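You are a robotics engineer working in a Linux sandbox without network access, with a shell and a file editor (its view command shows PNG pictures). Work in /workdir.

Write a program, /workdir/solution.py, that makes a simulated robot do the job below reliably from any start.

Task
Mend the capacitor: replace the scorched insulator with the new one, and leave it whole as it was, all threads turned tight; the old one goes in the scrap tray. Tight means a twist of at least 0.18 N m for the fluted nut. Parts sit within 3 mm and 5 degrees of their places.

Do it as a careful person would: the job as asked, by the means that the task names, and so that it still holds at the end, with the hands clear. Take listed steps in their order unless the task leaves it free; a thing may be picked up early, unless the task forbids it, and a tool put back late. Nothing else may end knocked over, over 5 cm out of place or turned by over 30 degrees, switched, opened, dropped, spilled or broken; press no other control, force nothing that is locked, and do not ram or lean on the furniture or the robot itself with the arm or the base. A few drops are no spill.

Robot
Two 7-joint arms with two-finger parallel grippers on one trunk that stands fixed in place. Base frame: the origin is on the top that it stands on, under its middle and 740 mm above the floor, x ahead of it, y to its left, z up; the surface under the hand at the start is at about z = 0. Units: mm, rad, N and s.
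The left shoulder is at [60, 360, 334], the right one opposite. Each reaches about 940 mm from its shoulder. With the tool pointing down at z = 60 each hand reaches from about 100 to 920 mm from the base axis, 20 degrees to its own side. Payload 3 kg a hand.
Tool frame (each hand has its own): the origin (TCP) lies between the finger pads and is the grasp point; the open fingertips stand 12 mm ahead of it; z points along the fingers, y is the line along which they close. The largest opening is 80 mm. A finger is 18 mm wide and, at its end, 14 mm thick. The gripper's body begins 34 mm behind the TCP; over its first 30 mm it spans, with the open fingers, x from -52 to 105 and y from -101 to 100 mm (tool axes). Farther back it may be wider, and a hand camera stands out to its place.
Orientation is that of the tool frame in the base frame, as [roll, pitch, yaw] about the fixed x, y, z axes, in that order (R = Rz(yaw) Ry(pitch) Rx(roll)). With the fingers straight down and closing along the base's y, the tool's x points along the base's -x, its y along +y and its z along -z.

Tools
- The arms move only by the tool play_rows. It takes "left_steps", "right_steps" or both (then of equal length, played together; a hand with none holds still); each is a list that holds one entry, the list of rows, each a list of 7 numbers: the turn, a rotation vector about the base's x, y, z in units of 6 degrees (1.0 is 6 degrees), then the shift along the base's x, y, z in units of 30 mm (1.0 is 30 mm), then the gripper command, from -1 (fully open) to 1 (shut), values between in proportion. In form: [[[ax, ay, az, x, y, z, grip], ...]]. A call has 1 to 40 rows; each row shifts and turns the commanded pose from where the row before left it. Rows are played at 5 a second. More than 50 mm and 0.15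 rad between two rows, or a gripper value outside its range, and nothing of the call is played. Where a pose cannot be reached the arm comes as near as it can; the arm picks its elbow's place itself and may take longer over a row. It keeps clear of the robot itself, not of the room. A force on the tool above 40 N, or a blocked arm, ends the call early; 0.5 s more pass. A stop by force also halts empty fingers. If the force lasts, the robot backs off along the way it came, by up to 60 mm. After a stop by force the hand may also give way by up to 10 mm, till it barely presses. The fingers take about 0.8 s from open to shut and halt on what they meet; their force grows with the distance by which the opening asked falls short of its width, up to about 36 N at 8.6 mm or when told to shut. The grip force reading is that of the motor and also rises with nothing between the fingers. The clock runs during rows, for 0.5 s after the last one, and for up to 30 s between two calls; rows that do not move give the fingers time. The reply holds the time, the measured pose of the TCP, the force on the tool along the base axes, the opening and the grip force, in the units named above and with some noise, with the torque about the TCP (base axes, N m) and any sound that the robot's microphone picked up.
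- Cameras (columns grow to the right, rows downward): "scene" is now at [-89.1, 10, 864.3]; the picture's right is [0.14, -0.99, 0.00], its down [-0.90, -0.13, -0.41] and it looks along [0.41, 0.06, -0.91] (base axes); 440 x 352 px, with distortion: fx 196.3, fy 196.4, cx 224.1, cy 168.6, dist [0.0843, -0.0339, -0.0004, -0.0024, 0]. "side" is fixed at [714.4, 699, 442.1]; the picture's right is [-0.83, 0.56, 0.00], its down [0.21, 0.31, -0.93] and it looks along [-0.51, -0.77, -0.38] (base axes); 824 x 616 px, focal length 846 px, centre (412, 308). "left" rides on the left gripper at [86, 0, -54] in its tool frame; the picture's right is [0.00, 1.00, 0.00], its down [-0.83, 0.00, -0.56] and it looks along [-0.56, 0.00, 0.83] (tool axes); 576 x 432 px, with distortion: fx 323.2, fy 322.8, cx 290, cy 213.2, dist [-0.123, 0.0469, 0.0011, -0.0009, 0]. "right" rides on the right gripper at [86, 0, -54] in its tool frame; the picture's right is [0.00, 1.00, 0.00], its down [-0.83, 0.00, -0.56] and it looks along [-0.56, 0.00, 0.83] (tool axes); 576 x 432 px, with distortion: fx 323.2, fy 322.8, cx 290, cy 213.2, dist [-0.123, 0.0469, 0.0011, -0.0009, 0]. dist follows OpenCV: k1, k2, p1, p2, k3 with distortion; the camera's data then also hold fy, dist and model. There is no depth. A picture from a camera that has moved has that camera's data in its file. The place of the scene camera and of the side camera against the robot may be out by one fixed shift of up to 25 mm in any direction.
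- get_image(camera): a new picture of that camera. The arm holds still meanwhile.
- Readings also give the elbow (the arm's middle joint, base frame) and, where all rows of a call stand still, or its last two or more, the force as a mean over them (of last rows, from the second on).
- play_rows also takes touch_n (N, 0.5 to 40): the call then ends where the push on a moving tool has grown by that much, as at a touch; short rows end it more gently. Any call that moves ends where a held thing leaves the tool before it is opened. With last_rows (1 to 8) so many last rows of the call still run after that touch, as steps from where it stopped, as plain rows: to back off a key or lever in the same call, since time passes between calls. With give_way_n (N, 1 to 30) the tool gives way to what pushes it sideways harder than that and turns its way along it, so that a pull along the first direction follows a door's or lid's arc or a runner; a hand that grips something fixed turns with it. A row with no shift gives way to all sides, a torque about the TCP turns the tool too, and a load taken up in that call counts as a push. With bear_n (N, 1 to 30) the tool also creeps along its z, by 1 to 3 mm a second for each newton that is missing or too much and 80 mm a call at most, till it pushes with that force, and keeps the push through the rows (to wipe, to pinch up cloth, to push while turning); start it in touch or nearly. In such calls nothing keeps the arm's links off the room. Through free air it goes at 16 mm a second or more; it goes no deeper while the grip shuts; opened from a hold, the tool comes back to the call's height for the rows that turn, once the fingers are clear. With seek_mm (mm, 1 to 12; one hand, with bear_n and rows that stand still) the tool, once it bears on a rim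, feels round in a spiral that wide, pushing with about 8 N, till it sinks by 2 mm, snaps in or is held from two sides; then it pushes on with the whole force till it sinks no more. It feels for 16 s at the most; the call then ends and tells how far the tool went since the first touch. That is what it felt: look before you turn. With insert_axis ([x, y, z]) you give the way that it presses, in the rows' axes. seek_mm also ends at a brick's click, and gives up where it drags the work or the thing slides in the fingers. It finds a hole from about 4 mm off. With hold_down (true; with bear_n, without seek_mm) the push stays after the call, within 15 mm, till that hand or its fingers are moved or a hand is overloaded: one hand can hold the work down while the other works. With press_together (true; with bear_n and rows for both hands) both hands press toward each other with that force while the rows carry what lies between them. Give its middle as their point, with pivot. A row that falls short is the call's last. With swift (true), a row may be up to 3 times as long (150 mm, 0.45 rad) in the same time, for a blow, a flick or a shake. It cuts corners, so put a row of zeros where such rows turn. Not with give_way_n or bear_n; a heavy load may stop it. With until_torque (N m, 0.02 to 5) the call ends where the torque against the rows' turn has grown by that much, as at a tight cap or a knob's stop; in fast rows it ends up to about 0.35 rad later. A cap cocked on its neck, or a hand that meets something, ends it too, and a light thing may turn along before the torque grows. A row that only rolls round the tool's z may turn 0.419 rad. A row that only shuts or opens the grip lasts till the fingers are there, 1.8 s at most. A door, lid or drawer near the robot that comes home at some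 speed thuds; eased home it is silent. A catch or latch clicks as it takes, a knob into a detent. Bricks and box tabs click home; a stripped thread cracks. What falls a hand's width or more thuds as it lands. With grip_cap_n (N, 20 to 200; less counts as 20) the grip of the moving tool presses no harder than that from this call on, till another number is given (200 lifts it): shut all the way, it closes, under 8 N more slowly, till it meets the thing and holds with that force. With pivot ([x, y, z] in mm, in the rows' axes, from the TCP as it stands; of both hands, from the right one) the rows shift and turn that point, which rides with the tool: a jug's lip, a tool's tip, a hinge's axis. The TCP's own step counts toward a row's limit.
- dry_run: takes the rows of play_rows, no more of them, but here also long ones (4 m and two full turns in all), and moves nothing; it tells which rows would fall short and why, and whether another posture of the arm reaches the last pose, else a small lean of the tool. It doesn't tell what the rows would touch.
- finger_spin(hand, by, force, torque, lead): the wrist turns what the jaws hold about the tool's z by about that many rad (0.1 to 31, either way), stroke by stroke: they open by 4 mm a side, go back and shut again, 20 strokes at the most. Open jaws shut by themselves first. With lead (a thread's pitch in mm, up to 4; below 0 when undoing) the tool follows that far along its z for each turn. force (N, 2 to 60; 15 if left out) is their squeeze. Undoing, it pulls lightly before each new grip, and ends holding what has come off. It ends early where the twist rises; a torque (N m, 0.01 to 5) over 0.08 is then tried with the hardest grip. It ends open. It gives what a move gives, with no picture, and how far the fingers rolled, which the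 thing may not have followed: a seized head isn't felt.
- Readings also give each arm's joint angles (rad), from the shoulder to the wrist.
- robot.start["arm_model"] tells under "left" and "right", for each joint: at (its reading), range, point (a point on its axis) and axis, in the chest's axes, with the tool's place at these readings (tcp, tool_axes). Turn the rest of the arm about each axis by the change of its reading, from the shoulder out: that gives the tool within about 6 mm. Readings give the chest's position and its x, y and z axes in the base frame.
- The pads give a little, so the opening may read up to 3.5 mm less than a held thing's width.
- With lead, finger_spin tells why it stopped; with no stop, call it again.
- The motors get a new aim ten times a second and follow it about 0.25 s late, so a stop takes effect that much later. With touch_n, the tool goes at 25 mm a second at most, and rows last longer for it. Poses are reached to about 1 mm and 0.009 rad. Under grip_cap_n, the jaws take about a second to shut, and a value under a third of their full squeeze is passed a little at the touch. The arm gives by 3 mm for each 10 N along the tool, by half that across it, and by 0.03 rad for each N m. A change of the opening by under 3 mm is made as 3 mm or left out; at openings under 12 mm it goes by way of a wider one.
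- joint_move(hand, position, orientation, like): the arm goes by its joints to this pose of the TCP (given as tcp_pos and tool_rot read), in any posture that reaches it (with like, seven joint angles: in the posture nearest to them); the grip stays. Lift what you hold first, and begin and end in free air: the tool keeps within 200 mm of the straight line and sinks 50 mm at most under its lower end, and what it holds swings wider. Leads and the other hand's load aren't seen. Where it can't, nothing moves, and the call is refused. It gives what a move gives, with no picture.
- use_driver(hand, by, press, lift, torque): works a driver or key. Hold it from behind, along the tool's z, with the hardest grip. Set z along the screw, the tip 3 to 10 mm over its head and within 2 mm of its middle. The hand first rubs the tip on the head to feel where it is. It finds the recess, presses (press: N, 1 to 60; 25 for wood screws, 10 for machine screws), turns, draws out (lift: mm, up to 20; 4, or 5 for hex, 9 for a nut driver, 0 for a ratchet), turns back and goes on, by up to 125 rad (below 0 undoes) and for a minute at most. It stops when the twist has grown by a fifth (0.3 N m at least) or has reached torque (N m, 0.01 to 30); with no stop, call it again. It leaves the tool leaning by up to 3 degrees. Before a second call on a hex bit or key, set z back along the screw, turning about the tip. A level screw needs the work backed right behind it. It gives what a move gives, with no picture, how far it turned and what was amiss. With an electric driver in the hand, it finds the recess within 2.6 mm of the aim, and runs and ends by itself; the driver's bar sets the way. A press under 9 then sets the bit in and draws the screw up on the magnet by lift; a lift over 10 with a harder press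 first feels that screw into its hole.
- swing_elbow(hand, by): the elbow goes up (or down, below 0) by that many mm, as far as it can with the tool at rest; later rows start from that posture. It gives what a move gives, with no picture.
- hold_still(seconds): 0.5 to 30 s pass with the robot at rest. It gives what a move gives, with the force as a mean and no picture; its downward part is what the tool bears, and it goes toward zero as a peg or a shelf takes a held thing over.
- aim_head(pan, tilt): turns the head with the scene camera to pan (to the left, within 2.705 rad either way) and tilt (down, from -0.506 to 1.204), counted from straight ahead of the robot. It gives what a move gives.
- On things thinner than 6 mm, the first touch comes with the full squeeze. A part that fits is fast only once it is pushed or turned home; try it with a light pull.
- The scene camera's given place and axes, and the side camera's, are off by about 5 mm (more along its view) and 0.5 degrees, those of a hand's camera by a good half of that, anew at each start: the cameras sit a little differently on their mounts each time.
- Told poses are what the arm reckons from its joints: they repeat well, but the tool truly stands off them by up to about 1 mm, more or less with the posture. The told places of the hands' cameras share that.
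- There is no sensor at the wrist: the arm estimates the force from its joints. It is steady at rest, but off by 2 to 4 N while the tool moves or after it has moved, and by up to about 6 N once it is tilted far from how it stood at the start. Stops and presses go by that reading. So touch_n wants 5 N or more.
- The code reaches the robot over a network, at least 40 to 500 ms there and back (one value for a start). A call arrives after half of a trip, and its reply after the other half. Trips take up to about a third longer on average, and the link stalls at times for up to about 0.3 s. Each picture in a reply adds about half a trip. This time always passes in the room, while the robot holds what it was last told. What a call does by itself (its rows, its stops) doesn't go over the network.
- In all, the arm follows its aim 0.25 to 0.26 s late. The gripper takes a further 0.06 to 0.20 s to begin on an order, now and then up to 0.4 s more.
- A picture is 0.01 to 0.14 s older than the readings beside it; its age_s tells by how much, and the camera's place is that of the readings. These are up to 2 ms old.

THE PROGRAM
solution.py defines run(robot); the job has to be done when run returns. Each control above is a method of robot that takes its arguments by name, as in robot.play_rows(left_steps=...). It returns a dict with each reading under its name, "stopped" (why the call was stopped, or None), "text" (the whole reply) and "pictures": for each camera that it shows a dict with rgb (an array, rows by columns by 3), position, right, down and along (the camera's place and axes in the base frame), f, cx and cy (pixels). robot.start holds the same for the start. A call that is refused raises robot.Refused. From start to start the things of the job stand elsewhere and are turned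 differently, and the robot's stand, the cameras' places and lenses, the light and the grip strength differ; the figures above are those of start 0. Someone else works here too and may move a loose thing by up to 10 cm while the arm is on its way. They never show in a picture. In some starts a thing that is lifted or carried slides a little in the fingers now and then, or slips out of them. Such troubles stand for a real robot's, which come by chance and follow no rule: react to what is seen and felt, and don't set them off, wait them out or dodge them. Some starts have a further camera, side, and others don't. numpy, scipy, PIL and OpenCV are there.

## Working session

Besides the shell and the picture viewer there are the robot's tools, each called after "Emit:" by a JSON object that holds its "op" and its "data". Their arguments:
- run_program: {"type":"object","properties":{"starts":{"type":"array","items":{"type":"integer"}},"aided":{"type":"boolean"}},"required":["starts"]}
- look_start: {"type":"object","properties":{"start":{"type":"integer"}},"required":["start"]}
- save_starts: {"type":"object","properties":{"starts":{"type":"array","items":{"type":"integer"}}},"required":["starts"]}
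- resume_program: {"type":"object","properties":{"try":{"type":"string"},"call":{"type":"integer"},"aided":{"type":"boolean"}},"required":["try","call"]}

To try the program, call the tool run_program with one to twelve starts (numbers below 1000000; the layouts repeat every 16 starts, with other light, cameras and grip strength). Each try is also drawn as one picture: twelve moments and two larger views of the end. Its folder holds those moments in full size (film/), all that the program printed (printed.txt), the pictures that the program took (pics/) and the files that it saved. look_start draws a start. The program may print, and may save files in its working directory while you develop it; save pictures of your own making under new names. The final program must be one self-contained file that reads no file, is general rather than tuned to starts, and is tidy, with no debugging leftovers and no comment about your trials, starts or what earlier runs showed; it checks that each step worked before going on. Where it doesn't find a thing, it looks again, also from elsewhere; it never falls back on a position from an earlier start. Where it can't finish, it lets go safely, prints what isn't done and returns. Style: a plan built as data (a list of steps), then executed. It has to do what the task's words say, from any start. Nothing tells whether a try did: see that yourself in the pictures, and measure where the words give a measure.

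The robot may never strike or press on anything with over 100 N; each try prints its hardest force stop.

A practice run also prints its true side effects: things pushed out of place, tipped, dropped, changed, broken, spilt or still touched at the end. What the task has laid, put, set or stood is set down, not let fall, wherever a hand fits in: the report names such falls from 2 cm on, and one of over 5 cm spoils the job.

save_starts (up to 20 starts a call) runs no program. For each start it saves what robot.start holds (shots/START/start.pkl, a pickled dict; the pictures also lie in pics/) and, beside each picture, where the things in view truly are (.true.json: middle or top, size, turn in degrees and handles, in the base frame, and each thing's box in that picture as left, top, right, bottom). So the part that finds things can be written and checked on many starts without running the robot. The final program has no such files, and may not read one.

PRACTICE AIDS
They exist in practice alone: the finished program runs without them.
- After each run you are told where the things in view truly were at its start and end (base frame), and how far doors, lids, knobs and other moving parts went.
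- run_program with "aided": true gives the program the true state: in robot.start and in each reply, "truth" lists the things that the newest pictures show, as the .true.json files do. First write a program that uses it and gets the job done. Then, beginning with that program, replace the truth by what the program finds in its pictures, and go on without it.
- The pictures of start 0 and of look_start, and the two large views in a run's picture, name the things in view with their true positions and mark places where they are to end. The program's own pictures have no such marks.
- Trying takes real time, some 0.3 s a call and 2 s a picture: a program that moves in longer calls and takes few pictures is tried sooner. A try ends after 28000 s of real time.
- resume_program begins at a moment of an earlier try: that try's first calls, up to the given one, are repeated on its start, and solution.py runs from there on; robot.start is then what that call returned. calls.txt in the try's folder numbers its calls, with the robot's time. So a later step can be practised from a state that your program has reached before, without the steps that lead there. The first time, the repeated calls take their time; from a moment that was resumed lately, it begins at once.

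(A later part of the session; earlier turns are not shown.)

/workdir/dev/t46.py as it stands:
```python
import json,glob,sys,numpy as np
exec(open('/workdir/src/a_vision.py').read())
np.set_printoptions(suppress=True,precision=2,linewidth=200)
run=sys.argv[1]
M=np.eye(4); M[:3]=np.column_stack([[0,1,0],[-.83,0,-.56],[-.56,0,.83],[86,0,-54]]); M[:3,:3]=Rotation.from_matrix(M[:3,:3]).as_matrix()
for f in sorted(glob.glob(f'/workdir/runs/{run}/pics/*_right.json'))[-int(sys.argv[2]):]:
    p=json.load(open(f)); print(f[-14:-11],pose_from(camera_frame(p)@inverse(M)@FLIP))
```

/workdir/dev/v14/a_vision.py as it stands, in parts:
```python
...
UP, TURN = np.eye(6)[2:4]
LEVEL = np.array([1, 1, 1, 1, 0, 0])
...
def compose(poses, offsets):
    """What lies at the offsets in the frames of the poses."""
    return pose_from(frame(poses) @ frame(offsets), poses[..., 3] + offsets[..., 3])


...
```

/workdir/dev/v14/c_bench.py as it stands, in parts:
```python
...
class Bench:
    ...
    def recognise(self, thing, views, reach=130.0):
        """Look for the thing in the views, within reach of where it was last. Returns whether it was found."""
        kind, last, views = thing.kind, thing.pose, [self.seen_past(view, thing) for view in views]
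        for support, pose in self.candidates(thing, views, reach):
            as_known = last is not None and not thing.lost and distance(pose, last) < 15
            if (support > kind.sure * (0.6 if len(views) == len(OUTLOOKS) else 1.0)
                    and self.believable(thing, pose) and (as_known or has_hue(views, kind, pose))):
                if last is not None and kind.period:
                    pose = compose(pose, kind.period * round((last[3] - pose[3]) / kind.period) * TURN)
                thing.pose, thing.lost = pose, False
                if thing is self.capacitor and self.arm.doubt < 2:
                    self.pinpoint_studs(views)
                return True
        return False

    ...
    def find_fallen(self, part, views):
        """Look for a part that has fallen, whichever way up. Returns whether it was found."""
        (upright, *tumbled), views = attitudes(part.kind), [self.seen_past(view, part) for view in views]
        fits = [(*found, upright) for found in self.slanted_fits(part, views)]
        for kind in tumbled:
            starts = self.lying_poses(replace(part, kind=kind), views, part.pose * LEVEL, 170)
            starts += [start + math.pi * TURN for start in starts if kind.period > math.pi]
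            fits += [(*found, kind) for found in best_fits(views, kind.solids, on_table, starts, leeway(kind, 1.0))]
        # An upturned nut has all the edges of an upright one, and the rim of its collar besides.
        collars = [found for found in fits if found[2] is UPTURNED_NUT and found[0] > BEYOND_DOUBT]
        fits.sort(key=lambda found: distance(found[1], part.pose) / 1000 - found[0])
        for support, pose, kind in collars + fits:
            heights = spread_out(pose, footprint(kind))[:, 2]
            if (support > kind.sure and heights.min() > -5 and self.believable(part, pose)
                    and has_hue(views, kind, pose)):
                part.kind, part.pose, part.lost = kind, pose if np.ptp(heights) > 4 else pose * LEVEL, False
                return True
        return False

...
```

```bash
cd /workdir && python3 dev/t46.py 052_start522 200 | awk '$1>=295 && $1<=499'; grep -n "slipped" -B14 -A6 src/b_arm.py; grep -n "def let_go" -A16 src/b_arm.py; grep -n "def take_up" -A10 src/b_arm.py; sed -n 525,621p src/a_vision.py; cat dev/t41.py; cat build.py
```

```text
295 [254.02 208.59 111.7    1.6   -0.     0.  ]
303 [254.15 209.43 115.83   1.59  -0.     0.  ]
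308 [104.8  172.37  58.89   2.27  -0.     0.  ]
321 [253.7  208.98 167.89   1.6   -0.     0.  ]
324 [253.69 208.58 113.19   1.6   -0.     0.  ]
332 [253.52 208.86 121.26   1.6   -0.     0.  ]
337 [273.41  -8.45  64.81   1.43  -0.01   0.  ]
351 [253.32 209.06 147.06   1.59   0.     0.  ]
354 [253.56 209.16  90.95   1.59   0.     0.  ]
361 [253.71 208.63 105.44   1.6    0.     0.  ]
367 [280.63 -15.18 149.95   1.5   -0.     0.  ]
372 [387.81   4.23  61.68   1.5   -0.     0.  ]
383 [385.47 -22.34 179.72   1.5   -0.     0.  ]
384 [385.47 -22.34 179.73   1.5   -0.     0.  ]
393 [131.49 -44.82 120.69   1.7    0.     0.  ]
397 [131.16 -45.54  65.57   1.7    0.     0.  ]
403 [130.88 -44.31  50.35   1.7    0.     0.  ]
409 [358.99 186.03 149.5    1.59  -0.    -0.01]
413 [254.28 174.38 110.01   1.59  -0.     0.01]
420 [254.45 173.89 150.24   1.59  -0.     0.01]
425 [272.85  -7.07 114.86   1.43  -0.     0.  ]
428 [272.89  -7.3   60.32   1.43  -0.     0.  ]
435 [273.27  -7.7   43.72   1.43  -0.     0.  ]
448 [320.34  25.36 219.81   1.81  -0.     0.  ]
452 [342.15 100.49 219.85  -2.37  -0.01   0.  ]
456 [266.71  81.08 219.96  -0.28  -0.01   0.  ]
461 [295.52  28.29 114.79  -0.74  -0.01  -0.  ]
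465 [295.91  27.87  59.3   -0.74  -0.01  -0.  ]
471 [295.52  27.38  44.5   -0.74  -0.01  -0.  ]
478 [205.1  113.18 149.2    2.44  -0.     0.  ]
482 [253.4  209.17 126.09   2.45  -0.01   0.  ]
491 [253.48 209.39 149.62   2.45  -0.     0.  ]
496 [104.54 171.44 108.52   2.27  -0.    -0.  ]
499 [103.74 172.14  53.42   2.27  -0.    -0.  ]
210-            elif stopped or "out of reach" in text:
211-                self.take_bearings()
212-            self.check_load()
213-            if touched:
214-                return True
215-            if stopped or short:
216-                raise Setback(f"the {self.side} arm was stopped: {stopped or 'out of reach'}")
217-        return False
218-
219-    def check_load(self):
220-        if self.load and (abs(self.width - self.load.kind.grip.width) > 5 or "left the tool" in self.reading["text"]):
221-            thing = self.forget_load()
222-            thing.lost = thing.fell = True
223-            self.set_jaws(max(thing.kind.grip.width, self.width) + 12)
224:            raise Setback(f"the {thing.name} slipped out of the fingers")
225-
226-    def follow(self, *path, pace=28.0):
227-        """Follow a path through free air, and come to rest. Where the arm falls short, it backs off a little."""
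228-        def back_off():
229-            reached = mismatch(np.array(way), self.place).argmin()
230-            self.play(paced([self.goal, *way[max(reached - 2, 0):reached + 1][::-1]], pace, 0.14))
357:    def let_go(self, gap=14.0):
358-        self.set_jaws(self.forget_load().kind.grip.width + gap)
359-
360-    def look(self):
361-        picture = self.robot.get_image(camera=self.side)["pictures"][self.side]
362-        screens = [(np.eye(4), fingers(self.width))]
363-        return View(picture, hand_frame(self.reading, self.side), self.mount, screens, self.cast)
343:    def take_up(self, thing):
344-        """Note that the shut jaws now bear the thing; they have drawn it into their middle and square to them."""
345-        place, pose = self.place, thing.pose
346-        if not thing.kind.period:
347-            pose = compose(pose, (place[3] - pose[3]) * TURN)
348-        self.load, self.hold = thing, relative(place, pose) * [1, 0, 1, 1, 1, 0]
349-        self.hold[3] = wrap(math.pi * round(self.hold[3] / math.pi) if thing.kind.grip.play else self.hold[3])
350-        thing.mounted = thing.fell = False
351-
352-    def forget_load(self):
353-        thing, thing.pose = self.load, self.load_pose() * LEVEL
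    tipping: tuple = (0, 0)  # if it has tumbled: the pitch and roll from which it tips on toward lying right


def oblong_border(length, width, bottom, top):
    sides = [(length * t, s * width / 2, 0, s, bottom, top) for t in np.linspace(-0.44, 0.44, 8) for s in (-1, 1)]
    ends = [(s * length / 2, width * t, s, 0, bottom, top) for t in np.linspace(-0.3, 0.3, 5) for s in (-1, 1)]
    return np.array(sides + ends, float)


def round_border(radius, bottom, top):
    return np.array([(*radius * heading(a), *heading(a), bottom, top) for a in np.arange(16) * math.pi / 8])


def easel_border(easel):
    foot = [(x, easel.foot, 0, -1, 4, 4) for x in np.linspace(-0.45, 0.45, 12) * easel.length]
    sides = [(s * easel.length / 2, easel.foot + z / easel.slope, s, 0, z + 4, z + 4)
             for z in (20, 50, 80, 120, 160, 200) for s in (-1, 1)]
    return np.array(foot + sides, float)


def holes(radius, top):
    return tuple(Ring(radius, top, x) for x in STUDS)


STUDS = (-50.0, 50.0)
STUD_TOP = 92.0
THREAD_LENGTH = 7.0
PITCH = 1.25
REST_HEIGHT = 22.0
TRAY_FLOOR = 4.0
BASE_TOP = 14.0
EASEL = Easel(420, -96, 1.73, 264)

CHASSIS = Kind(220, 110, STUD_TOP,
               (Box(220, 110, 0, BASE_TOP, bevel=2), Box(140, 40, 42, 48, bevel=0.5),
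                *(Ring(3.3, 16.5, x, y) for x in (-95, 95) for y in (-40, 40)),
                *(Peg(4, 48, STUD_TOP, x, bevel=1.2) for x in STUDS)),
               oblong_border(220, 110, 2, 12), (-2.5, 0, 2.5), (-0.33, 0.28))
CAPACITOR_GRIPS = (Grip(28, 72.8, 40, 15), Grip(14, 83.5, 30))   # by the bridge, by the post
NEW_INSULATOR = Kind(176, 54, 5, (Box(176, 54, 0, 5), *holes(5, 5)), oblong_border(176, 54, 5, 5),
                     (1, 1, 1), (0.02, -0.02), Grip(54, 11.7, 78, 60, spare=8))
OLD_INSULATOR = replace(NEW_INSULATOR, tint=(1, 2.5, -2), hue=(0.12, -0.2), palest=0.85)
TERMINAL_PLATE = Kind(140, 40, 38, (Box(140, 40, 0, 6, bevel=0.5), Peg(7, 6, 38, bevel=1), *holes(5, 6)),
                      round_border(7, 8, 37), (1, 1, -2), (0.21, -0.82), Grip(14, 20, 30), grain=4)
BRIDGE = Kind(132, 28, 10, (Box(132, 28, 0, 10, bevel=0.3), Ring(8, 10), *holes(5, 10)),
              oblong_border(132, 28, 0, 10), (2.5, -1, -2), (0.3, -0.16), Grip(28, 13.8, 40, 45))
NUT = Kind(26, 26, 14, (Peg(12.15, 3, 14, bevel=0.3), Ring(4.2, 14)), round_border(12.2, 3, 14),
           (-0.7, -0.7, -0.7), (0.01, 0.01), Grip(24.5, 14, 38), grain=4, period=0)
TRAY = Kind(240, 110, 35, (Tub(238, 108, 0, 35, bevel=1),), oblong_border(240, 110, 0, 35),
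            (1.4, -0.7, -0.7), (1.15, 0.05), sure=0.5)
LEAFLET = Kind(420, 193, 265, (EASEL,), easel_border(EASEL), (1.6, 1, 0.4), (0.04, -0.05),
               grain=9, period=2 * math.pi)

BRIDGE_ON_EDGE = replace(BRIDGE, width=10, height=28, solids=(Box(132, 10, 0, 28, bevel=0.3),),
                         border=oblong_border(132, 10, 0, 28), grip=Grip(10, 30, 30, 45), tipping=(0, 0.5))
UPTURNED_NUT = replace(NUT, solids=(Peg(12.15, 0, 11, bevel=0.3), Ring(8.8, 14), Ring(4.2, 14)),
                       border=round_border(12.2, 0, 11), tipping=(1.25, 0))
NUT_ON_EDGE = replace(NUT, length=14, height=25, solids=(Wheel(12.15, -7, 4, 12.5), Wheel(9, 4, 7, 12.5)),
                      border=oblong_border(12, 24, 7, 19), grip=Grip(24.5, 20, 38, 5), period=2 * math.pi,
                      tipping=(0.7, 0))


def attitudes(kind):
    """The kinds that stand for one thing: as it should lie, and then as it may lie after a fall."""
    families = (BRIDGE, BRIDGE_ON_EDGE), (NUT, UPTURNED_NUT, NUT_ON_EDGE)
    return next((family for family in families if kind in family), (kind,))


def has_hue(views, kind, pose):
    """Whether enough is to be seen of a thing at this pose, and of its kind's hue, however washed out by glare."""
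    rim = np.column_stack([kind.border[:, :2] - 4 * kind.border[:, 2:4], kind.border[:, 5]])
    colours = [view.colours(apply(on_table(pose, view), rim)) for view in views]
    if max(map(len, colours)) < 0.4 * len(rim):
        return False
    hues = np.vstack(colours) @ [[1, 0], [-1, -1], [0, 1]]
    shades = np.outer(np.linspace(kind.palest, 1.3, 20), kind.hue)
    return (distance(hues[:, None], shades).min(1) < 0.1).mean() > 0.4


def leeway(kind, doubt):
    """How far a fit may move a thing of this kind from where it begins."""
    if not kind.period:
        return pose_at(kind.grain, kind.grain, 0.05 * doubt ** 2)
    return pose_at(kind.grain, kind.grain, doubt, 1.6 * kind.grain / kind.length)


def likely_poses(views, kind, middle, reach, allowed):
    """Allowed level poses, at the height of middle and within reach of it, at which the views suggest such a thing."""
    is_round = np.ptp(np.hypot(*kind.border[:, :2].T)) < 1
    notch = 1.6 * kind.grain / kind.length
    turns = np.arange(-kind.period / 2, kind.period / 2, notch) if kind.period else np.zeros(1)
    coarse, fine = (np.zeros(1), np.zeros(1)) if is_round else (turns, notch * np.linspace(-1, 1, 7))
    rough = islice(filter(allowed, search(views, kind, middle, reach, middle[3] + coarse, kind.grain)), 25)
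    poses = (next(search(views, kind, pose, 1.7 * kind.grain, pose[3] + fine, kind.grain / 2.5), pose)
             for pose in rough)
    return [pose + turn * TURN for pose in islice((pose for pose in poses if has_hue(views, kind, pose)), 5)
            for turn in (turns[::2] if is_round else [0])]
"""find_fallen on all recorded falls; prints the bad ones."""
exec(open('/workdir/dev/t23.py').read().split("def one(run)")[0])
KN={id(v):k for k,v in list(globals().items()) if isinstance(v,Kind)}
def one(run):
    o=[]
    try:
      for run,n0,job,part,views,t in cases(run):
        if t is None: continue
        t0=time.time(); ok=job.find_fallen(part,views)
        c=apply(frame(part.pose),[0,0,part.kind.height/2]); e=c-t['centre']
        tilt=math.degrees(np.hypot(*part.pose[4:])); tt=t['tilt'] or 0; tt=min(tt,abs(180-tt),abs(90-tt))
        s=fit([job.seen_past(v,part) for v in views],part.kind.solids,on_table,part.pose,pose_at(.01,.01,.01))[0] if ok else 0
        o.append((ok and np.linalg.norm(e)<3.5 and abs(tilt-tt)<4,time.time()-t0,'%s %3d %-14s e%s tilt %.0f true z%s t%s sup %.2f'%(run[1:3]+'_'+run[9:],n0,KN[id(part.kind)] if ok else 'NONE '+part.name,np.round(e,1),tilt,t['centre'][2],t['tilt'],s)))
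    except Exception as e: o.append((False,0,'%s error %r'%(run,e)))
    return o
if __name__=='__main__':
    from multiprocessing import Pool
    runs=sys.argv[1:] or [p.split('/')[-2] for p in sorted(glob.glob('/workdir/runs/029*/calls.pkl')+glob.glob('/workdir/runs/03[2345]*/calls.pkl')+glob.glob('/workdir/runs/04[4-9]*/calls.pkl'))]
    with Pool(2) as P: R=sum(P.map(one,runs,1),[])
    print('\n'.join(r[2] for r in R if not r[0])); print(sum(r[0] for r in R),'good of',len(R),'mean %.1fs max %.1fs'%(np.mean([r[1] for r in R]),max(r[1] for r in R)))
"""build.py [dev [NAME=value ...]]: joins src/*.py into solution.py; dev appends the logging harness."""
import sys,glob
s="\n\n".join(open(f).read() for f in sorted(glob.glob('/workdir/src/[a-z]_*.py')))
if sys.argv[1:2]==['dev']:
    s+="\n"+"\n".join(sys.argv[2:])+"\n"+"".join("_EXP_SRC=%r\n"%open(eval(a[5:])).read() for a in sys.argv[2:] if a.startswith("_EXP="))+open('/workdir/dev/harness.py').read()
open('/workdir/solution.py','w').write(s); compile(s,'solution.py','exec'); print(len(s.split('\n')),'lines')
```

```bash
cd /workdir && python3 - <<'EOF'
def sub(path, old, new):
    s = open(path).read()
    assert s.count(old) == 1, (path, old, s.count(old))
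    open(path, 'w').write(s.replace(old, new))

sub('src/a_vision.py', '''def has_hue(views, kind, pose):''',
'''def turned_like(last, kind, pose):
    """Of the poses at which a thing of this kind looks as at this one, that which is turned most like the last."""
    if last is None or not kind.period:
        return pose
    return compose(pose, kind.period * round((last[3] - pose[3]) / kind.period) * TURN)


def has_hue(views, kind, pose):''')
sub('src/c_bench.py', '''                if last is not None and kind.period:
                    pose = compose(pose, kind.period * round((last[3] - pose[3]) / kind.period) * TURN)
                thing.pose, thing.lost = pose, False
''', '''                thing.pose, thing.lost = turned_like(last, kind, pose), False
''')
sub('src/c_bench.py', '''                part.kind, part.pose, part.lost = kind, pose if np.ptp(heights) > 4 else pose * LEVEL, False
''', '''                part.pose = turned_like(part.pose, kind, pose if np.ptp(heights) > 4 else pose * LEVEL)
                part.kind, part.lost = kind, False
''')
EOF
python3 build.py && diff dev/final_051.py solution.py; awk 'length>120' solution.py | wc -l; sed -n 1,40p dev/t23.py; time python3 dev/t41.py
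```

```text
2091 lines
592a593,599
> def turned_like(last, kind, pose):
>     """Of the poses at which a thing of this kind looks as at this one, that which is turned most like the last."""
>     if last is None or not kind.period:
>         return pose
>     return compose(pose, kind.period * round((last[3] - pose[3]) / kind.period) * TURN)
> 
> 
1259,1261c1266
<                 if last is not None and kind.period:
<                     pose = compose(pose, kind.period * round((last[3] - pose[3]) / kind.period) * TURN)
<                 thing.pose, thing.lost = pose, False
---
>                 thing.pose, thing.lost = turned_like(last, kind, pose), False
1336c1341,1342
<                 part.kind, part.pose, part.lost = kind, pose if np.ptp(heights) > 4 else pose * LEVEL, False
---
>                 part.pose = turned_like(part.pose, kind, pose if np.ptp(heights) > 4 else pose * LEVEL)
>                 part.kind, part.lost = kind, False
0
"""Fits of fallen parts on the recorded track_down pictures."""
exec(open('/workdir/dev/t10.py').read().split("if __name__")[0])
NM={"capacitor":"capacitor chassis","first nut":"fluted nut","second nut":"fluted nut"}
def cases(run):
    log=open(f'/workdir/runs/{run}/log.txt',errors='ignore').read(); L=log.split('\n')
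    if 'track_down(' not in log: return
    corr=[float(v) for v in re.search(r'\n *(\d+) .*-> None [\d.]+\[([^\]]*)\].* cam ',log).group(2).split()][-6:]
    calls=load(run); seen=set()
    for i,l in enumerate(L):
        if 'track_down(' not in l: continue
        name=l.split('track_down(')[1][:-1]; n0=int(l.split()[0])
        ns=[n for n in range(n0+1,min(n0+40,len(calls))) if calls[n][0]=='get_image'][:3]
        job=Job(Fake(calls[0])); job.arm.doubt=1.0; last={}
        for n in range(1,ns[-1]+1):
            if calls[n][0]=='get_image':
                for t in calls[n][2].get('truth') or []:
                    if 'centre' in t: last[t['name']]=t
        T=[t for n in ns for t in calls[n][2].get('truth') or [] if 'centre' in t]
        tp=lambda t,k: pose_at(*t['centre'][:2],t['centre'][2]-k.height/2,math.radians(t['yaw']))
        cap=[x for x in L[:i+14] if 'recognise(capacitor' in x and 'True' in x][-1]
        job.capacitor.pose=pose_at(*[float(v) for v in re.search(r'\[([^\]]*)\]',cap.split('True')[1]).group(1).split()[:4]])
        part=job.things[name]
        for q in job.things.values():
            if q is job.capacitor: continue
            c=[t for t in T+[last.get(NM.get(q.name,q.name))] if t and t['name']==NM.get(q.name,q.name)]
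            q.mounted=bool(q.seat) and q is not part and any(np.linalg.norm(tp(t,q.kind)[:3]-job.seat_of(q)[:3])<4 for t in c)
            if c and not q.mounted and q.kind is not NUT: q.pose=tp(c[0],q.kind)
        if job.tray.pose is None: job.tray.pose=pose_at(900,900)
        r=next(c[2] for c in calls[n0:0:-1] if isinstance(c[2],dict) and 'right_tcp_pos' in c[2])
        part.pose=pose_at(*r['right_tcp_pos']); part.lost=part.fell=True
        c=[t for t in T if t['name']==NM.get(name,name)]
        t=min(c,key=lambda t:np.hypot(*(np.array(t['centre'][:2])-part.pose[:2]))+100*(part.kind is NUT and t['centre'][2]==76)) if c else None
        for q in job.things.values():
            if q.kind is NUT and part.kind is NUT and q is not part and not q.mounted:
                c=[u for u in T if u['name']=='fluted nut' and u['centre']!=t['centre'] and u['centre'][2]<30]
                if c: q.pose=tp(c[0],NUT)
        if (name,str(t and t['centre'])) in seen: continue
        seen.add((name,str(t and t['centre'])))
        yield run,n0,job,part,[mkview(calls,n,corr) for n in ns],t
def one(run):
29_41 313 NONE scorched insulator e[-53.5  11.6 149.8] tilt 0 true z27.0 t102 sup 0.00
121 good of 122 mean 5.3s max 25.4s
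real	5m35.413s
user	10m45.955s
sys	0m1.480s
```

```bash
cd /workdir && cp solution.py dev/final_053.py && mkdir -p dev/v15 && cp src/*.py dev/v15/
```

```text
(no output)
```

Emit:
{"op": "run_program", "data": {"starts": [522,528,529,530,531,532,533,534,535]}}

```text
start 522: the program ran to its end; ended at 1208 s after 714 calls; force stops 0; side effects: none; picture: runs/053_start522/film.png
truly, at the start (base frame, mm): capacitor chassis middle [225.0, 221.0, 46.0], turned -90.0 degrees; stand-off middle [225.0, 271.0, 28.0], turned -90.0 degrees; stand-off middle [224.0, 171.0, 28.0], turned -90.0 degrees; new insulator middle [125.0, -9.0, 25.0], turned -82.0 degrees; terminal plate middle [225.0, 221.0, 72.0], turned -90.0 degrees; clamp bridge middle [225.0, 221.0, 64.0], turned -90.0 degrees; fluted nut middle [225.0, 271.0, 76.0], turned -90.0 degrees; fluted nut middle [224.0, 171.0, 76.0], turned -90.0 degrees; scorched insulator middle [225.0, 221.0, 50.0], turned -90.0 degrees; scrap top [386.0, 3.0, 4.0], turned -95.0 degrees; plate rest middle [240.0, 500.0, 11.0], turned -90.0 degrees; leaflet middle [569.0, 211.0, 133.0], turned -92.0 degrees; scrap tray middle [386.0, 3.0, 18.0], turned -95.0 degrees; spares carton middle [650.0, 750.0, 85.0], turned -93.0 degrees
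truly, at the end (base frame, mm): capacitor chassis middle [227.0, 219.0, 46.0], turned -90.0 degrees; stand-off middle [227.0, 269.0, 28.0], turned -90.0 degrees; stand-off middle [227.0, 169.0, 28.0], turned -90.0 degrees; new insulator middle [227.0, 218.0, 50.0], turned -89.0 degrees; terminal plate middle [226.0, 219.0, 72.0], turned -90.0 degrees; clamp bridge middle [227.0, 219.0, 64.0], turned -90.0 degrees; fluted nut middle [227.0, 269.0, 76.0], turned -65.0 degrees; fluted nut middle [227.0, 169.0, 76.0], turned -68.0 degrees; scorched insulator middle [388.0, -3.0, 7.0], turned -94.0 degrees; scrap top [388.0, 3.0, 4.0], turned -94.0 degrees; insulator rest middle [125.0, -9.0, 11.0], turned -82.0 degrees; scrap tray middle [388.0, 3.0, 18.0], turned -94.0 degrees; leaflet middle [569.0, 211.0, 133.0], turned -92.0 degrees
The capacitor is mended and the scorched insulator lies in the scrap tray.

start 528: the program ran to its end; ended at 1088 s after 647 calls; force stops 0; side effects: none; picture: runs/053_start528/film.png
truly, at the start (base frame, mm): capacitor chassis middle [302.0, 158.0, 46.0], turned -61.0 degrees; stand-off middle [278.0, 202.0, 28.0], turned -61.0 degrees; stand-off middle [326.0, 114.0, 28.0], turned -61.0 degrees; new insulator middle [202.0, -71.0, 25.0], turned -80.0 degrees; terminal plate middle [302.0, 158.0, 72.0], turned -61.0 degrees; clamp bridge middle [302.0, 158.0, 64.0], turned -61.0 degrees; fluted nut middle [278.0, 202.0, 76.0], turned -61.0 degrees; fluted nut middle [326.0, 114.0, 76.0], turned -61.0 degrees; scorched insulator middle [302.0, 158.0, 50.0], turned -61.0 degrees; scrap top [357.0, -118.0, 4.0], turned -91.0 degrees; leaflet middle [570.0, 94.0, 133.0], turned -85.0 degrees; spares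 carton middle [650.0, 650.0, 85.0], turned -93.0 degrees; scrap tray middle [357.0, -118.0, 18.0], turned -91.0 degrees; plate rest middle [240.0, 400.0, 11.0], turned -90.0 degrees; insulator rest middle [202.0, -71.0, 11.0], turned -80.0 degrees
truly, at the end (base frame, mm): capacitor chassis middle [301.0, 158.0, 46.0], turned -61.0 degrees; stand-off middle [277.0, 201.0, 28.0], turned -61.0 degrees; stand-off middle [325.0, 114.0, 28.0], turned -61.0 degrees; new insulator middle [302.0, 157.0, 50.0], turned -62.0 degrees; terminal plate middle [301.0, 157.0, 72.0], turned -61.0 degrees; clamp bridge middle [301.0, 158.0, 64.0], turned -61.0 degrees; fluted nut middle [277.0, 202.0, 76.0], turned -13.0 degrees; fluted nut middle [325.0, 114.0, 76.0], turned -26.0 degrees; scorched insulator middle [359.0, -116.0, 7.0], turned -91.0 degrees; scrap top [358.0, -118.0, 4.0], turned -91.0 degrees; leaflet middle [570.0, 94.0, 133.0], turned -85.0 degrees; insulator rest middle [202.0, -71.0, 11.0], turned -80.0 degrees; scrap tray middle [358.0, -118.0, 18.0], turned -91.0 degrees; plate rest middle [240.0, 400.0, 11.0], turned -90.0 degrees
The capacitor is mended and the scorched insulator lies in the scrap tray.

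start 529: the program ran to its end; ended at 1000 s after 656 calls; force stops 0; side effects: none; picture: runs/053_start529/film.png
truly, at the start (base frame, mm): capacitor chassis middle [161.0, 142.0, 46.0], turned -156.0 degrees; stand-off middle [207.0, 162.0, 28.0], turned -156.0 degrees; stand-off middle [116.0, 121.0, 28.0], turned -156.0 degrees; new insulator middle [238.0, -97.0, 25.0], turned -111.0 degrees; terminal plate middle [161.0, 142.0, 72.0], turned -156.0 degrees; clamp bridge middle [161.0, 142.0, 64.0], turned -156.0 degrees; fluted nut middle [207.0, 162.0, 76.0], turned -156.0 degrees; fluted nut middle [116.0, 121.0, 76.0], turned -156.0 degrees; scorched insulator middle [161.0, 142.0, 50.0], turned -156.0 degrees; scrap top [400.0, -182.0, 4.0], turned -93.0 degrees; leaflet middle [584.0, 117.0, 133.0], turned -92.0 degrees; scrap tray middle [400.0, -182.0, 18.0], turned -93.0 degrees; spares carton middle [650.0, 600.0, 85.0], turned -93.0 degrees; plate rest middle [240.0, 350.0, 11.0], turned -90.0 degrees; insulator rest middle [238.0, -97.0, 11.0], turned -111.0 degrees
truly, at the end (base frame, mm): capacitor chassis middle [162.0, 141.0, 46.0], turned -156.0 degrees; stand-off middle [207.0, 162.0, 28.0], turned -156.0 degrees; stand-off middle [116.0, 121.0, 28.0], turned -156.0 degrees; new insulator middle [161.0, 142.0, 50.0], turned -156.0 degrees; terminal plate middle [161.0, 142.0, 72.0], turned -156.0 degrees; clamp bridge middle [161.0, 142.0, 64.0], turned -156.0 degrees; fluted nut middle [207.0, 162.0, 76.0], turned -91.0 degrees; fluted nut middle [116.0, 121.0, 76.0], turned -167.0 degrees; scorched insulator middle [401.0, -183.0, 7.0], turned 87.0 degrees; scrap top [401.0, -182.0, 4.0], turned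 -93.0 degrees; plate rest middle [240.0, 350.0, 11.0], turned -90.0 degrees; insulator rest middle [238.0, -97.0, 11.0], turned -111.0 degrees
The capacitor is mended and the scorched insulator lies in the scrap tray.

start 530: the program ran to its end; ended at 908 s after 641 calls; force stops 0; side effects: none; picture: runs/053_start530/film.png
truly, at the start (base frame, mm): capacitor chassis middle [275.0, 159.0, 46.0], turned -32.0 degrees; stand-off middle [232.0, 185.0, 28.0], turned -32.0 degrees; stand-off middle [317.0, 133.0, 28.0], turned -32.0 degrees; lower plate middle [275.0, 159.0, 45.0], turned -32.0 degrees; new insulator middle [133.0, -87.0, 25.0], turned -75.0 degrees; terminal plate middle [275.0, 159.0, 72.0], turned -32.0 degrees; clamp bridge middle [275.0, 159.0, 64.0], turned -32.0 degrees; fluted nut middle [232.0, 185.0, 76.0], turned -32.0 degrees; fluted nut middle [317.0, 133.0, 76.0], turned -32.0 degrees; scorched insulator middle [275.0, 159.0, 50.0], turned -32.0 degrees; scrap top [314.0, -101.0, 4.0], turned -113.0 degrees; leaflet middle [585.0, 149.0, 133.0], turned -103.0 degrees; plate rest middle [240.0, 400.0, 11.0], turned -90.0 degrees; scrap tray middle [314.0, -101.0, 18.0], turned -113.0 degrees; spares carton middle [650.0, 650.0, 85.0], turned -93.0 degrees
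truly, at the end (base frame, mm): capacitor chassis middle [275.0, 158.0, 46.0], turned -32.0 degrees; stand-off middle [232.0, 184.0, 28.0], turned -32.0 degrees; stand-off middle [317.0, 132.0, 28.0], turned -32.0 degrees; new insulator middle [275.0, 158.0, 50.0], turned -32.0 degrees; terminal plate middle [275.0, 158.0, 72.0], turned -32.0 degrees; clamp bridge middle [275.0, 158.0, 64.0], turned -32.0 degrees; fluted nut middle [232.0, 184.0, 76.0], turned 57.0 degrees; fluted nut middle [317.0, 132.0, 76.0], turned 73.0 degrees; scorched insulator middle [317.0, -98.0, 7.0], turned -114.0 degrees; scrap top [315.0, -101.0, 4.0], turned -113.0 degrees; leaflet middle [585.0, 149.0, 133.0], turned -103.0 degrees; scrap tray middle [315.0, -101.0, 18.0], turned -113.0 degrees; plate rest middle [240.0, 400.0, 11.0], turned -90.0 degrees; insulator rest middle [133.0, -87.0, 11.0], turned -75.0 degrees
The capacitor is mended and the scorched insulator lies in the scrap tray.

start 531: the program ran to its end; ended at 1177 s after 705 calls; force stops 0; side effects: none; picture: runs/053_start531/film.png
truly, at the start (base frame, mm): capacitor chassis middle [182.0, 147.0, 46.0], turned -83.0 degrees; stand-off middle [176.0, 196.0, 28.0], turned -83.0 degrees; stand-off middle [188.0, 97.0, 28.0], turned -83.0 degrees; new insulator middle [192.0, -78.0, 25.0], turned -68.0 degrees; terminal plate middle [182.0, 147.0, 72.0], turned -83.0 degrees; clamp bridge middle [182.0, 147.0, 64.0], turned -83.0 degrees; fluted nut middle [176.0, 196.0, 76.0], turned -83.0 degrees; fluted nut middle [188.0, 97.0, 76.0], turned -83.0 degrees; scorched insulator middle [182.0, 147.0, 50.0], turned -83.0 degrees; scrap top [366.0, -123.0, 4.0], turned -87.0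 degrees; leaflet middle [466.0, 253.0, 133.0], turned -80.0 degrees; plate rest middle [240.0, 400.0, 11.0], turned -90.0 degrees; scrap tray middle [366.0, -123.0, 18.0], turned -87.0 degrees; spares carton middle [650.0, 650.0, 85.0], turned -93.0 degrees
truly, at the end (base frame, mm): capacitor chassis middle [188.0, 148.0, 46.0], turned -84.0 degrees; stand-off middle [183.0, 197.0, 28.0], turned -84.0 degrees; stand-off middle [193.0, 98.0, 28.0], turned -84.0 degrees; new insulator middle [188.0, 147.0, 50.0], turned -84.0 degrees; terminal plate middle [188.0, 148.0, 72.0], turned -84.0 degrees; clamp bridge middle [189.0, 147.0, 64.0], turned -84.0 degrees; fluted nut middle [183.0, 197.0, 76.0], turned -139.0 degrees; fluted nut middle [194.0, 98.0, 76.0], turned -50.0 degrees; scorched insulator middle [367.0, -121.0, 7.0], turned -87.0 degrees; scrap top [366.0, -123.0, 4.0], turned -87.0 degrees; insulator rest middle [192.0, -78.0, 11.0], turned -68.0 degrees; leaflet middle [466.0, 253.0, 133.0], turned -80.0 degrees; scrap tray middle [366.0, -123.0, 18.0], turned -87.0 degrees; plate rest middle [240.0, 400.0, 11.0], turned -90.0 degrees
The capacitor is mended and the scorched insulator lies in the scrap tray.

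start 532: the program ran to its end; ended at 1077 s after 649 calls; force stops 0; side effects: none; picture: runs/053_start532/film.png
truly, at the start (base frame, mm): capacitor chassis middle [276.0, 180.0, 46.0], turned -72.0 degrees; stand-off middle [260.0, 228.0, 28.0], turned -72.0 degrees; stand-off middle [291.0, 133.0, 28.0], turned -72.0 degrees; new insulator middle [243.0, -64.0, 25.0], turned -107.0 degrees; terminal plate middle [276.0, 180.0, 72.0], turned -72.0 degrees; clamp bridge middle [276.0, 180.0, 64.0], turned -72.0 degrees; fluted nut middle [260.0, 228.0, 76.0], turned -72.0 degrees; fluted nut middle [291.0, 133.0, 76.0], turned -72.0 degrees; scorched insulator middle [276.0, 180.0, 50.0], turned -72.0 degrees; scrap top [430.0, -145.0, 4.0], turned -82.0 degrees; leaflet middle [545.0, 242.0, 133.0], turned -79.0 degrees; scrap tray middle [430.0, -145.0, 18.0], turned -82.0 degrees; plate rest middle [240.0, 400.0, 11.0], turned -90.0 degrees
truly, at the end (base frame, mm): capacitor chassis middle [276.0, 180.0, 46.0], turned -72.0 degrees; stand-off middle [260.0, 228.0, 28.0], turned -72.0 degrees; stand-off middle [291.0, 133.0, 28.0], turned -72.0 degrees; new insulator middle [276.0, 181.0, 50.0], turned -72.0 degrees; terminal plate middle [275.0, 181.0, 72.0], turned -72.0 degrees; clamp bridge middle [276.0, 180.0, 64.0], turned -72.0 degrees; fluted nut middle [260.0, 228.0, 76.0], turned -81.0 degrees; fluted nut middle [291.0, 133.0, 76.0], turned -62.0 degrees; scorched insulator middle [431.0, -143.0, 7.0], turned -82.0 degrees; scrap top [430.0, -145.0, 4.0], turned -82.0 degrees; leaflet middle [545.0, 242.0, 133.0], turned -79.0 degrees; insulator rest middle [243.0, -64.0, 11.0], turned -107.0 degrees; plate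 rest middle [240.0, 400.0, 11.0], turned -90.0 degrees
The capacitor is mended and the scorched insulator lies in the scrap tray.

start 533: the program ran to its end; ended at 1156 s after 659 calls; force stops 0; side effects: none; picture: runs/053_start533/film.png
truly, at the start (base frame, mm): capacitor chassis middle [191.0, 123.0, 46.0], turned -88.0 degrees; stand-off middle [189.0, 173.0, 28.0], turned -88.0 degrees; stand-off middle [192.0, 73.0, 28.0], turned -88.0 degrees; lower plate middle [191.0, 123.0, 45.0], turned -88.0 degrees; new insulator middle [250.0, -95.0, 25.0], turned -102.0 degrees; terminal plate middle [191.0, 123.0, 72.0], turned -88.0 degrees; clamp bridge middle [191.0, 123.0, 64.0], turned -88.0 degrees; fluted nut middle [189.0, 173.0, 76.0], turned -88.0 degrees; fluted nut middle [192.0, 73.0, 76.0], turned -88.0 degrees; scorched insulator middle [191.0, 123.0, 50.0], turned -88.0 degrees; scrap top [475.0, -114.0, 4.0], turned -93.0 degrees; leaflet middle [447.0, 254.0, 133.0], turned -88.0 degrees; scrap tray middle [475.0, -114.0, 18.0], turned -93.0 degrees; spares carton middle [650.0, 650.0, 85.0], turned -93.0 degrees; insulator rest middle [250.0, -95.0, 11.0], turned -102.0 degrees; plate rest middle [240.0, 400.0, 11.0], turned -90.0 degrees
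truly, at the end (base frame, mm): capacitor chassis middle [190.0, 123.0, 46.0], turned -88.0 degrees; stand-off middle [189.0, 173.0, 28.0], turned -88.0 degrees; stand-off middle [192.0, 73.0, 28.0], turned -88.0 degrees; lower plate middle [190.0, 123.0, 45.0], turned -88.0 degrees; new insulator middle [190.0, 123.0, 50.0], turned -88.0 degrees; terminal plate middle [190.0, 123.0, 72.0], turned -88.0 degrees; clamp bridge middle [190.0, 122.0, 64.0], turned -88.0 degrees; fluted nut middle [189.0, 173.0, 76.0], turned 131.0 degrees; fluted nut middle [192.0, 73.0, 76.0], turned 123.0 degrees; scorched insulator middle [479.0, -112.0, 7.0], turned -93.0 degrees; scrap top [478.0, -114.0, 4.0], turned -93.0 degrees; insulator rest middle [250.0, -95.0, 11.0], turned -102.0 degrees; leaflet middle [447.0, 254.0, 133.0], turned -88.0 degrees
The capacitor is mended and the scorched insulator lies in the scrap tray.

start 534: the program ran to its end; ended at 1237 s after 729 calls; force stops 0; side effects: none; picture: runs/053_start534/film.png
truly, at the start (base frame, mm): capacitor chassis middle [223.0, 245.0, 46.0], turned -70.0 degrees; stand-off middle [206.0, 291.0, 28.0], turned -70.0 degrees; stand-off middle [241.0, 198.0, 28.0], turned -70.0 degrees; new insulator middle [251.0, -47.0, 25.0], turned -92.0 degrees; terminal plate middle [223.0, 245.0, 72.0], turned -70.0 degrees; clamp bridge middle [223.0, 245.0, 64.0], turned -70.0 degrees; fluted nut middle [206.0, 291.0, 76.0], turned -70.0 degrees; fluted nut middle [241.0, 198.0, 76.0], turned -70.0 degrees; scorched insulator middle [223.0, 245.0, 50.0], turned -70.0 degrees; scrap top [433.0, -38.0, 4.0], turned -70.0 degrees; scrap tray middle [433.0, -38.0, 18.0], turned -70.0 degrees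; leaflet middle [510.0, 359.0, 133.0], turned -95.0 degrees; plate rest middle [240.0, 500.0, 11.0], turned -90.0 degrees; spares carton middle [650.0, 750.0, 85.0], turned -93.0 degrees; insulator rest middle [251.0, -47.0, 11.0], turned -92.0 degrees
truly, at the end (base frame, mm): capacitor chassis middle [230.0, 242.0, 46.0], turned -70.0 degrees; stand-off middle [212.0, 289.0, 28.0], turned -70.0 degrees; stand-off middle [247.0, 195.0, 28.0], turned -70.0 degrees; new insulator middle [230.0, 243.0, 50.0], turned -70.0 degrees; terminal plate middle [229.0, 242.0, 72.0], turned -70.0 degrees; clamp bridge middle [229.0, 242.0, 64.0], turned -70.0 degrees; fluted nut middle [213.0, 289.0, 76.0], turned -122.0 degrees; fluted nut middle [247.0, 195.0, 76.0], turned -40.0 degrees; scorched insulator middle [433.0, -37.0, 7.0], turned -71.0 degrees; scrap top [433.0, -37.0, 4.0], turned -70.0 degrees; leaflet middle [510.0, 359.0, 133.0], turned -95.0 degrees; insulator rest middle [251.0, -47.0, 11.0], turned -92.0 degrees; plate rest middle [240.0, 500.0, 11.0], turned -90.0 degrees; scrap tray middle [433.0, -37.0, 18.0], turned -70.0 degrees
The capacitor is mended and the scorched insulator lies in the scrap tray.

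start 535: the program ran to its end; ended at 1095 s after 715 calls; force stops 0; side effects: none; picture: runs/053_start535/film.png
truly, at the start (base frame, mm): capacitor chassis middle [173.0, 149.0, 46.0], turned -78.0 degrees; stand-off middle [162.0, 198.0, 28.0], turned -78.0 degrees; stand-off middle [183.0, 100.0, 28.0], turned -78.0 degrees; lower plate middle [173.0, 149.0, 45.0], turned -78.0 degrees; new insulator middle [344.0, -193.0, 25.0], turned -62.0 degrees; terminal plate middle [173.0, 149.0, 72.0], turned -78.0 degrees; clamp bridge middle [173.0, 149.0, 64.0], turned -78.0 degrees; fluted nut middle [162.0, 198.0, 76.0], turned -78.0 degrees; fluted nut middle [183.0, 100.0, 76.0], turned -78.0 degrees; scorched insulator middle [173.0, 149.0, 50.0], turned -78.0 degrees; scrap top [359.0, 50.0, 4.0], turned -86.0 degrees; leaflet middle [574.0, 105.0, 133.0], turned -95.0 degrees; scrap tray middle [359.0, 50.0, 18.0], turned -86.0 degrees; spares carton middle [650.0, 600.0, 85.0], turned -93.0 degrees; insulator rest middle [344.0, -193.0, 11.0], turned -62.0 degrees; plate rest middle [240.0, 350.0, 11.0], turned -90.0 degrees
truly, at the end (base frame, mm): capacitor chassis middle [175.0, 145.0, 46.0], turned -78.0 degrees; stand-off middle [164.0, 194.0, 28.0], turned -78.0 degrees; stand-off middle [186.0, 96.0, 28.0], turned -78.0 degrees; lower plate middle [175.0, 145.0, 45.0], turned -78.0 degrees; new insulator middle [175.0, 144.0, 50.0], turned -77.0 degrees; terminal plate middle [174.0, 144.0, 72.0], turned -77.0 degrees; clamp bridge middle [175.0, 144.0, 64.0], turned -78.0 degrees; fluted nut middle [164.0, 194.0, 76.0], turned -146.0 degrees; fluted nut middle [186.0, 96.0, 76.0], turned -50.0 degrees; scorched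 insulator middle [358.0, 51.0, 7.0], turned -85.0 degrees; scrap top [359.0, 50.0, 4.0], turned -85.0 degrees; scrap tray middle [359.0, 50.0, 18.0], turned -85.0 degrees; plate rest middle [240.0, 350.0, 11.0], turned -90.0 degrees
The capacitor is mended and the scorched insulator lies in the scrap tray.
```

```bash
cd /workdir && grep -n "class View" -A32 src/a_vision.py; grep -n "class Arm" -A32 src/b_arm.py; grep -n "class Fake" -A14 dev/*.py | head -30; grep -n "def mkview" -A10 dev/t10.py; cat runs/052_start522/pics/448_right.json
```

```text
273:class View:
274-    """One picture of a hand camera, with the pose of the hand, what stands in its way and its colour cast."""
275-
276-    def __init__(self, picture, hand, mount, screens=(), cast=0.0):
277-        self.hand, self.mount, self.screens = hand, mount, screens
278-        self.from_base = inverse(hand @ mount)
279-        self.focal = np.array([picture["f"], picture.get("fy", picture["f"])])
280-        self.centre = np.array([picture["cx"], picture["cy"]])
281-        self.dist = np.resize(np.append(picture.get("dist", []), np.zeros(5)), 5)
282-        self.image = cv2.GaussianBlur(picture["rgb"].astype(np.float32), (0, 0), 0.7)
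283-        self.log = np.log(cv2.GaussianBlur(self.image, (0, 0), 1.0) + 10) - cast
284-        self.size = np.array(self.image.shape[1::-1])
285-
286-    def screened_by(self, screens):
287-        """The same view with more screens: pairs of a frame (in the hand frame) and solids."""
288-        view = copy.copy(self)
289-        view.screens = [*self.screens, *screens]
290-        return view
291-
292-    def project(self, points):
293-        """Pixels of points that are given in the camera's frame, and which of them are in the picture."""
294-        x, y = (points[..., k] / np.maximum(points[..., 2], 1.0) for k in (0, 1))
295-        k1, k2, p1, p2, k3 = self.dist
296-        r2 = np.minimum(x * x + y * y, 2.5)
297-        gain = 1 + r2 * (k1 + r2 * (k2 + r2 * k3))
298-        pixels = np.stack([x * gain + 2 * p1 * x * y + p2 * (r2 + 2 * x * x),
299-                           y * gain + 2 * p2 * x * y + p1 * (r2 + 2 * y * y)], -1) * self.focal + self.centre
300-        return pixels, (points[..., 2] > 1) & (r2 < 2.5) & ((pixels > 3) & (pixels < self.size - 4)).all(-1)
301-
302-    def screened(self, points):
303-        """Which points (camera frame) the screens hide."""
304-        hidden = np.zeros(len(points), bool)
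305-        for pose, solids in self.screens:
69:class Arm:
70-    def __init__(self, robot, side):
71-        start, model = robot.start, robot.start["arm_model"][side]
72-        self.robot, self.side, self.reading = robot, side, start
73-        self.shoulder = np.add(start["chest position"], model["point"][0])
74-        self.sense = model["axis"][0][2]
75-        self.wrist_range = model["range"][6]
76-        self.pillars = []
77-        self.mount = inverse(hand_frame(start, side)) @ camera_frame(start["pictures"][side])
78-        self.doubt = 8.0     # how far off the camera's mount may be
79-        self.opening = self.width
80-        self.cast = colour_cast(View(start["pictures"][side], hand_frame(start, side), self.mount), self.width)
81-        self.load = None     # the thing in the fingers
82-        self.hold = None     # its pose in the hand frame
83-        self.take_bearings()
84-
85-    # what the arm knows of itself
86-
87-    @property
88-    def width(self):
89-        return self.reading[self.side + "_width"]
90-
91-    @property
92-    def joints(self):
93-        return self.reading[self.side + "_joint angles"]
94-
95-    @property
96-    def place(self):
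97-        hand = hand_frame(self.reading, self.side)
98-        return pose_from(hand, self.azimuth(hand[:3, 3]) - self.sense * self.joints[6])
99-
100-    def take_bearings(self):
101-        """Go on from the measured pose. The aim that the robot holds is the goal plus a small trim."""
dev/t10.py:5:class Fake:
dev/t10.py-6-    class Refused(Exception): pass
dev/t10.py-7-    def __init__(s,start): s.start=start
dev/t10.py-8-    def dry_run(s,**k): return dict(text='')
dev/t10.py-9-def err(job,T):
dev/t10.py-10-    return ' '.join('%s %.1f/%.1f/%.0f'%(n[:3],distance(t.pose,T[n]),t.pose[2]-T[n][2],math.degrees(wrap(t.pose[3]-T[n][3],math.pi))) for n,t in job.things.items() if t.pose is not None and n in T)
dev/t10.py-11-def surveys(run,jobs=None):
dev/t10.py-12-    calls=load(run,75); s=int(run.split('start')[1])%16; T=true_poses(s)
dev/t10.py-13-    log=open(f'/workdir/runs/{run}/log.txt').read()
dev/t10.py-14-    m=re.search(r'\n *(\d+) .*-> None [\d.]+\[([^\]]*)\].* cam ',log); ncal=int(m.group(1)) if m else 999; corr=[float(v) for v in m.group(2).split()][-6:] if m else None
dev/t10.py-15-    ns=[n for n in range(1,len(calls)) if calls[n][0]=='get_image' and mkview(calls,n,np.zeros(6)).hand[2,3]>390]
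dev/t10.py-16-    out=[]
dev/t10.py-17-    for i in range(0,len(ns)-3,4):
dev/t10.py-18-        g=ns[i:i+4]; late=g[0]>ncal
dev/t10.py-19-        job=Job(Fake(calls[0])); views=[mkview(calls,n,corr if late else np.zeros(6)) for n in g]
--
dev/t29.py:8:class Fake:
dev/t29.py-9-    class Refused(Exception): pass
dev/t29.py-10-    def __init__(s,start): s.start=start
dev/t29.py-11-job=Job(Fake(calls[0])); job.arm.doubt=1.0
dev/t29.py-12-job.leaflet.pose=T['leaflet']; job.capacitor.pose=T['capacitor']
dev/t29.py-13-ns=[n for n in range(int(m.group(1)),80) if calls[n][0]=="get_image" and n>int(m.group(1))]
dev/t29.py-14-for g in (ns[:4],ns[4:5],ns[5:6]):
dev/t29.py-15-    views=[job.seen_past(mkview(calls,n,corr),job.tray) for n in g]
dev/t29.py-16-    tr=T['scrap tray']
dev/t29.py-17-    print(g,'fit from truth',fit(views,TRAY.solids,on_table,tr,leeway(TRAY,1.0)))
dev/t29.py-18-    middle=pose_at(350,50,0,-math.pi/2)
dev/t29.py-19-    notch=1.6*TRAY.grain/TRAY.length
dev/t29.py-20-    print(' rough',[p[[0,1,3]] for p in islice(search(views,TRAY,middle,420,middle[3]+np.arange(-math.pi/2,math.pi/2,notch),6),5)])
dev/t29.py-21-    L=likely_poses(views,TRAY,middle,420,lambda p:True)
{"position": [341.1, -58.3, 273.5], "right": [-0.971, -0.2393, 0.0026], "down": [-0.1965, 0.8033, 0.5623], "along": [-0.1367, 0.5455, -0.8269], "f": 323.2, "cx": 290.0, "cy": 213.2, "fy": 322.8, "dist": [-0.123, 0.0469, 0.0011, -0.0009, 0], "model": "radial", "age_s": 0.032}
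```

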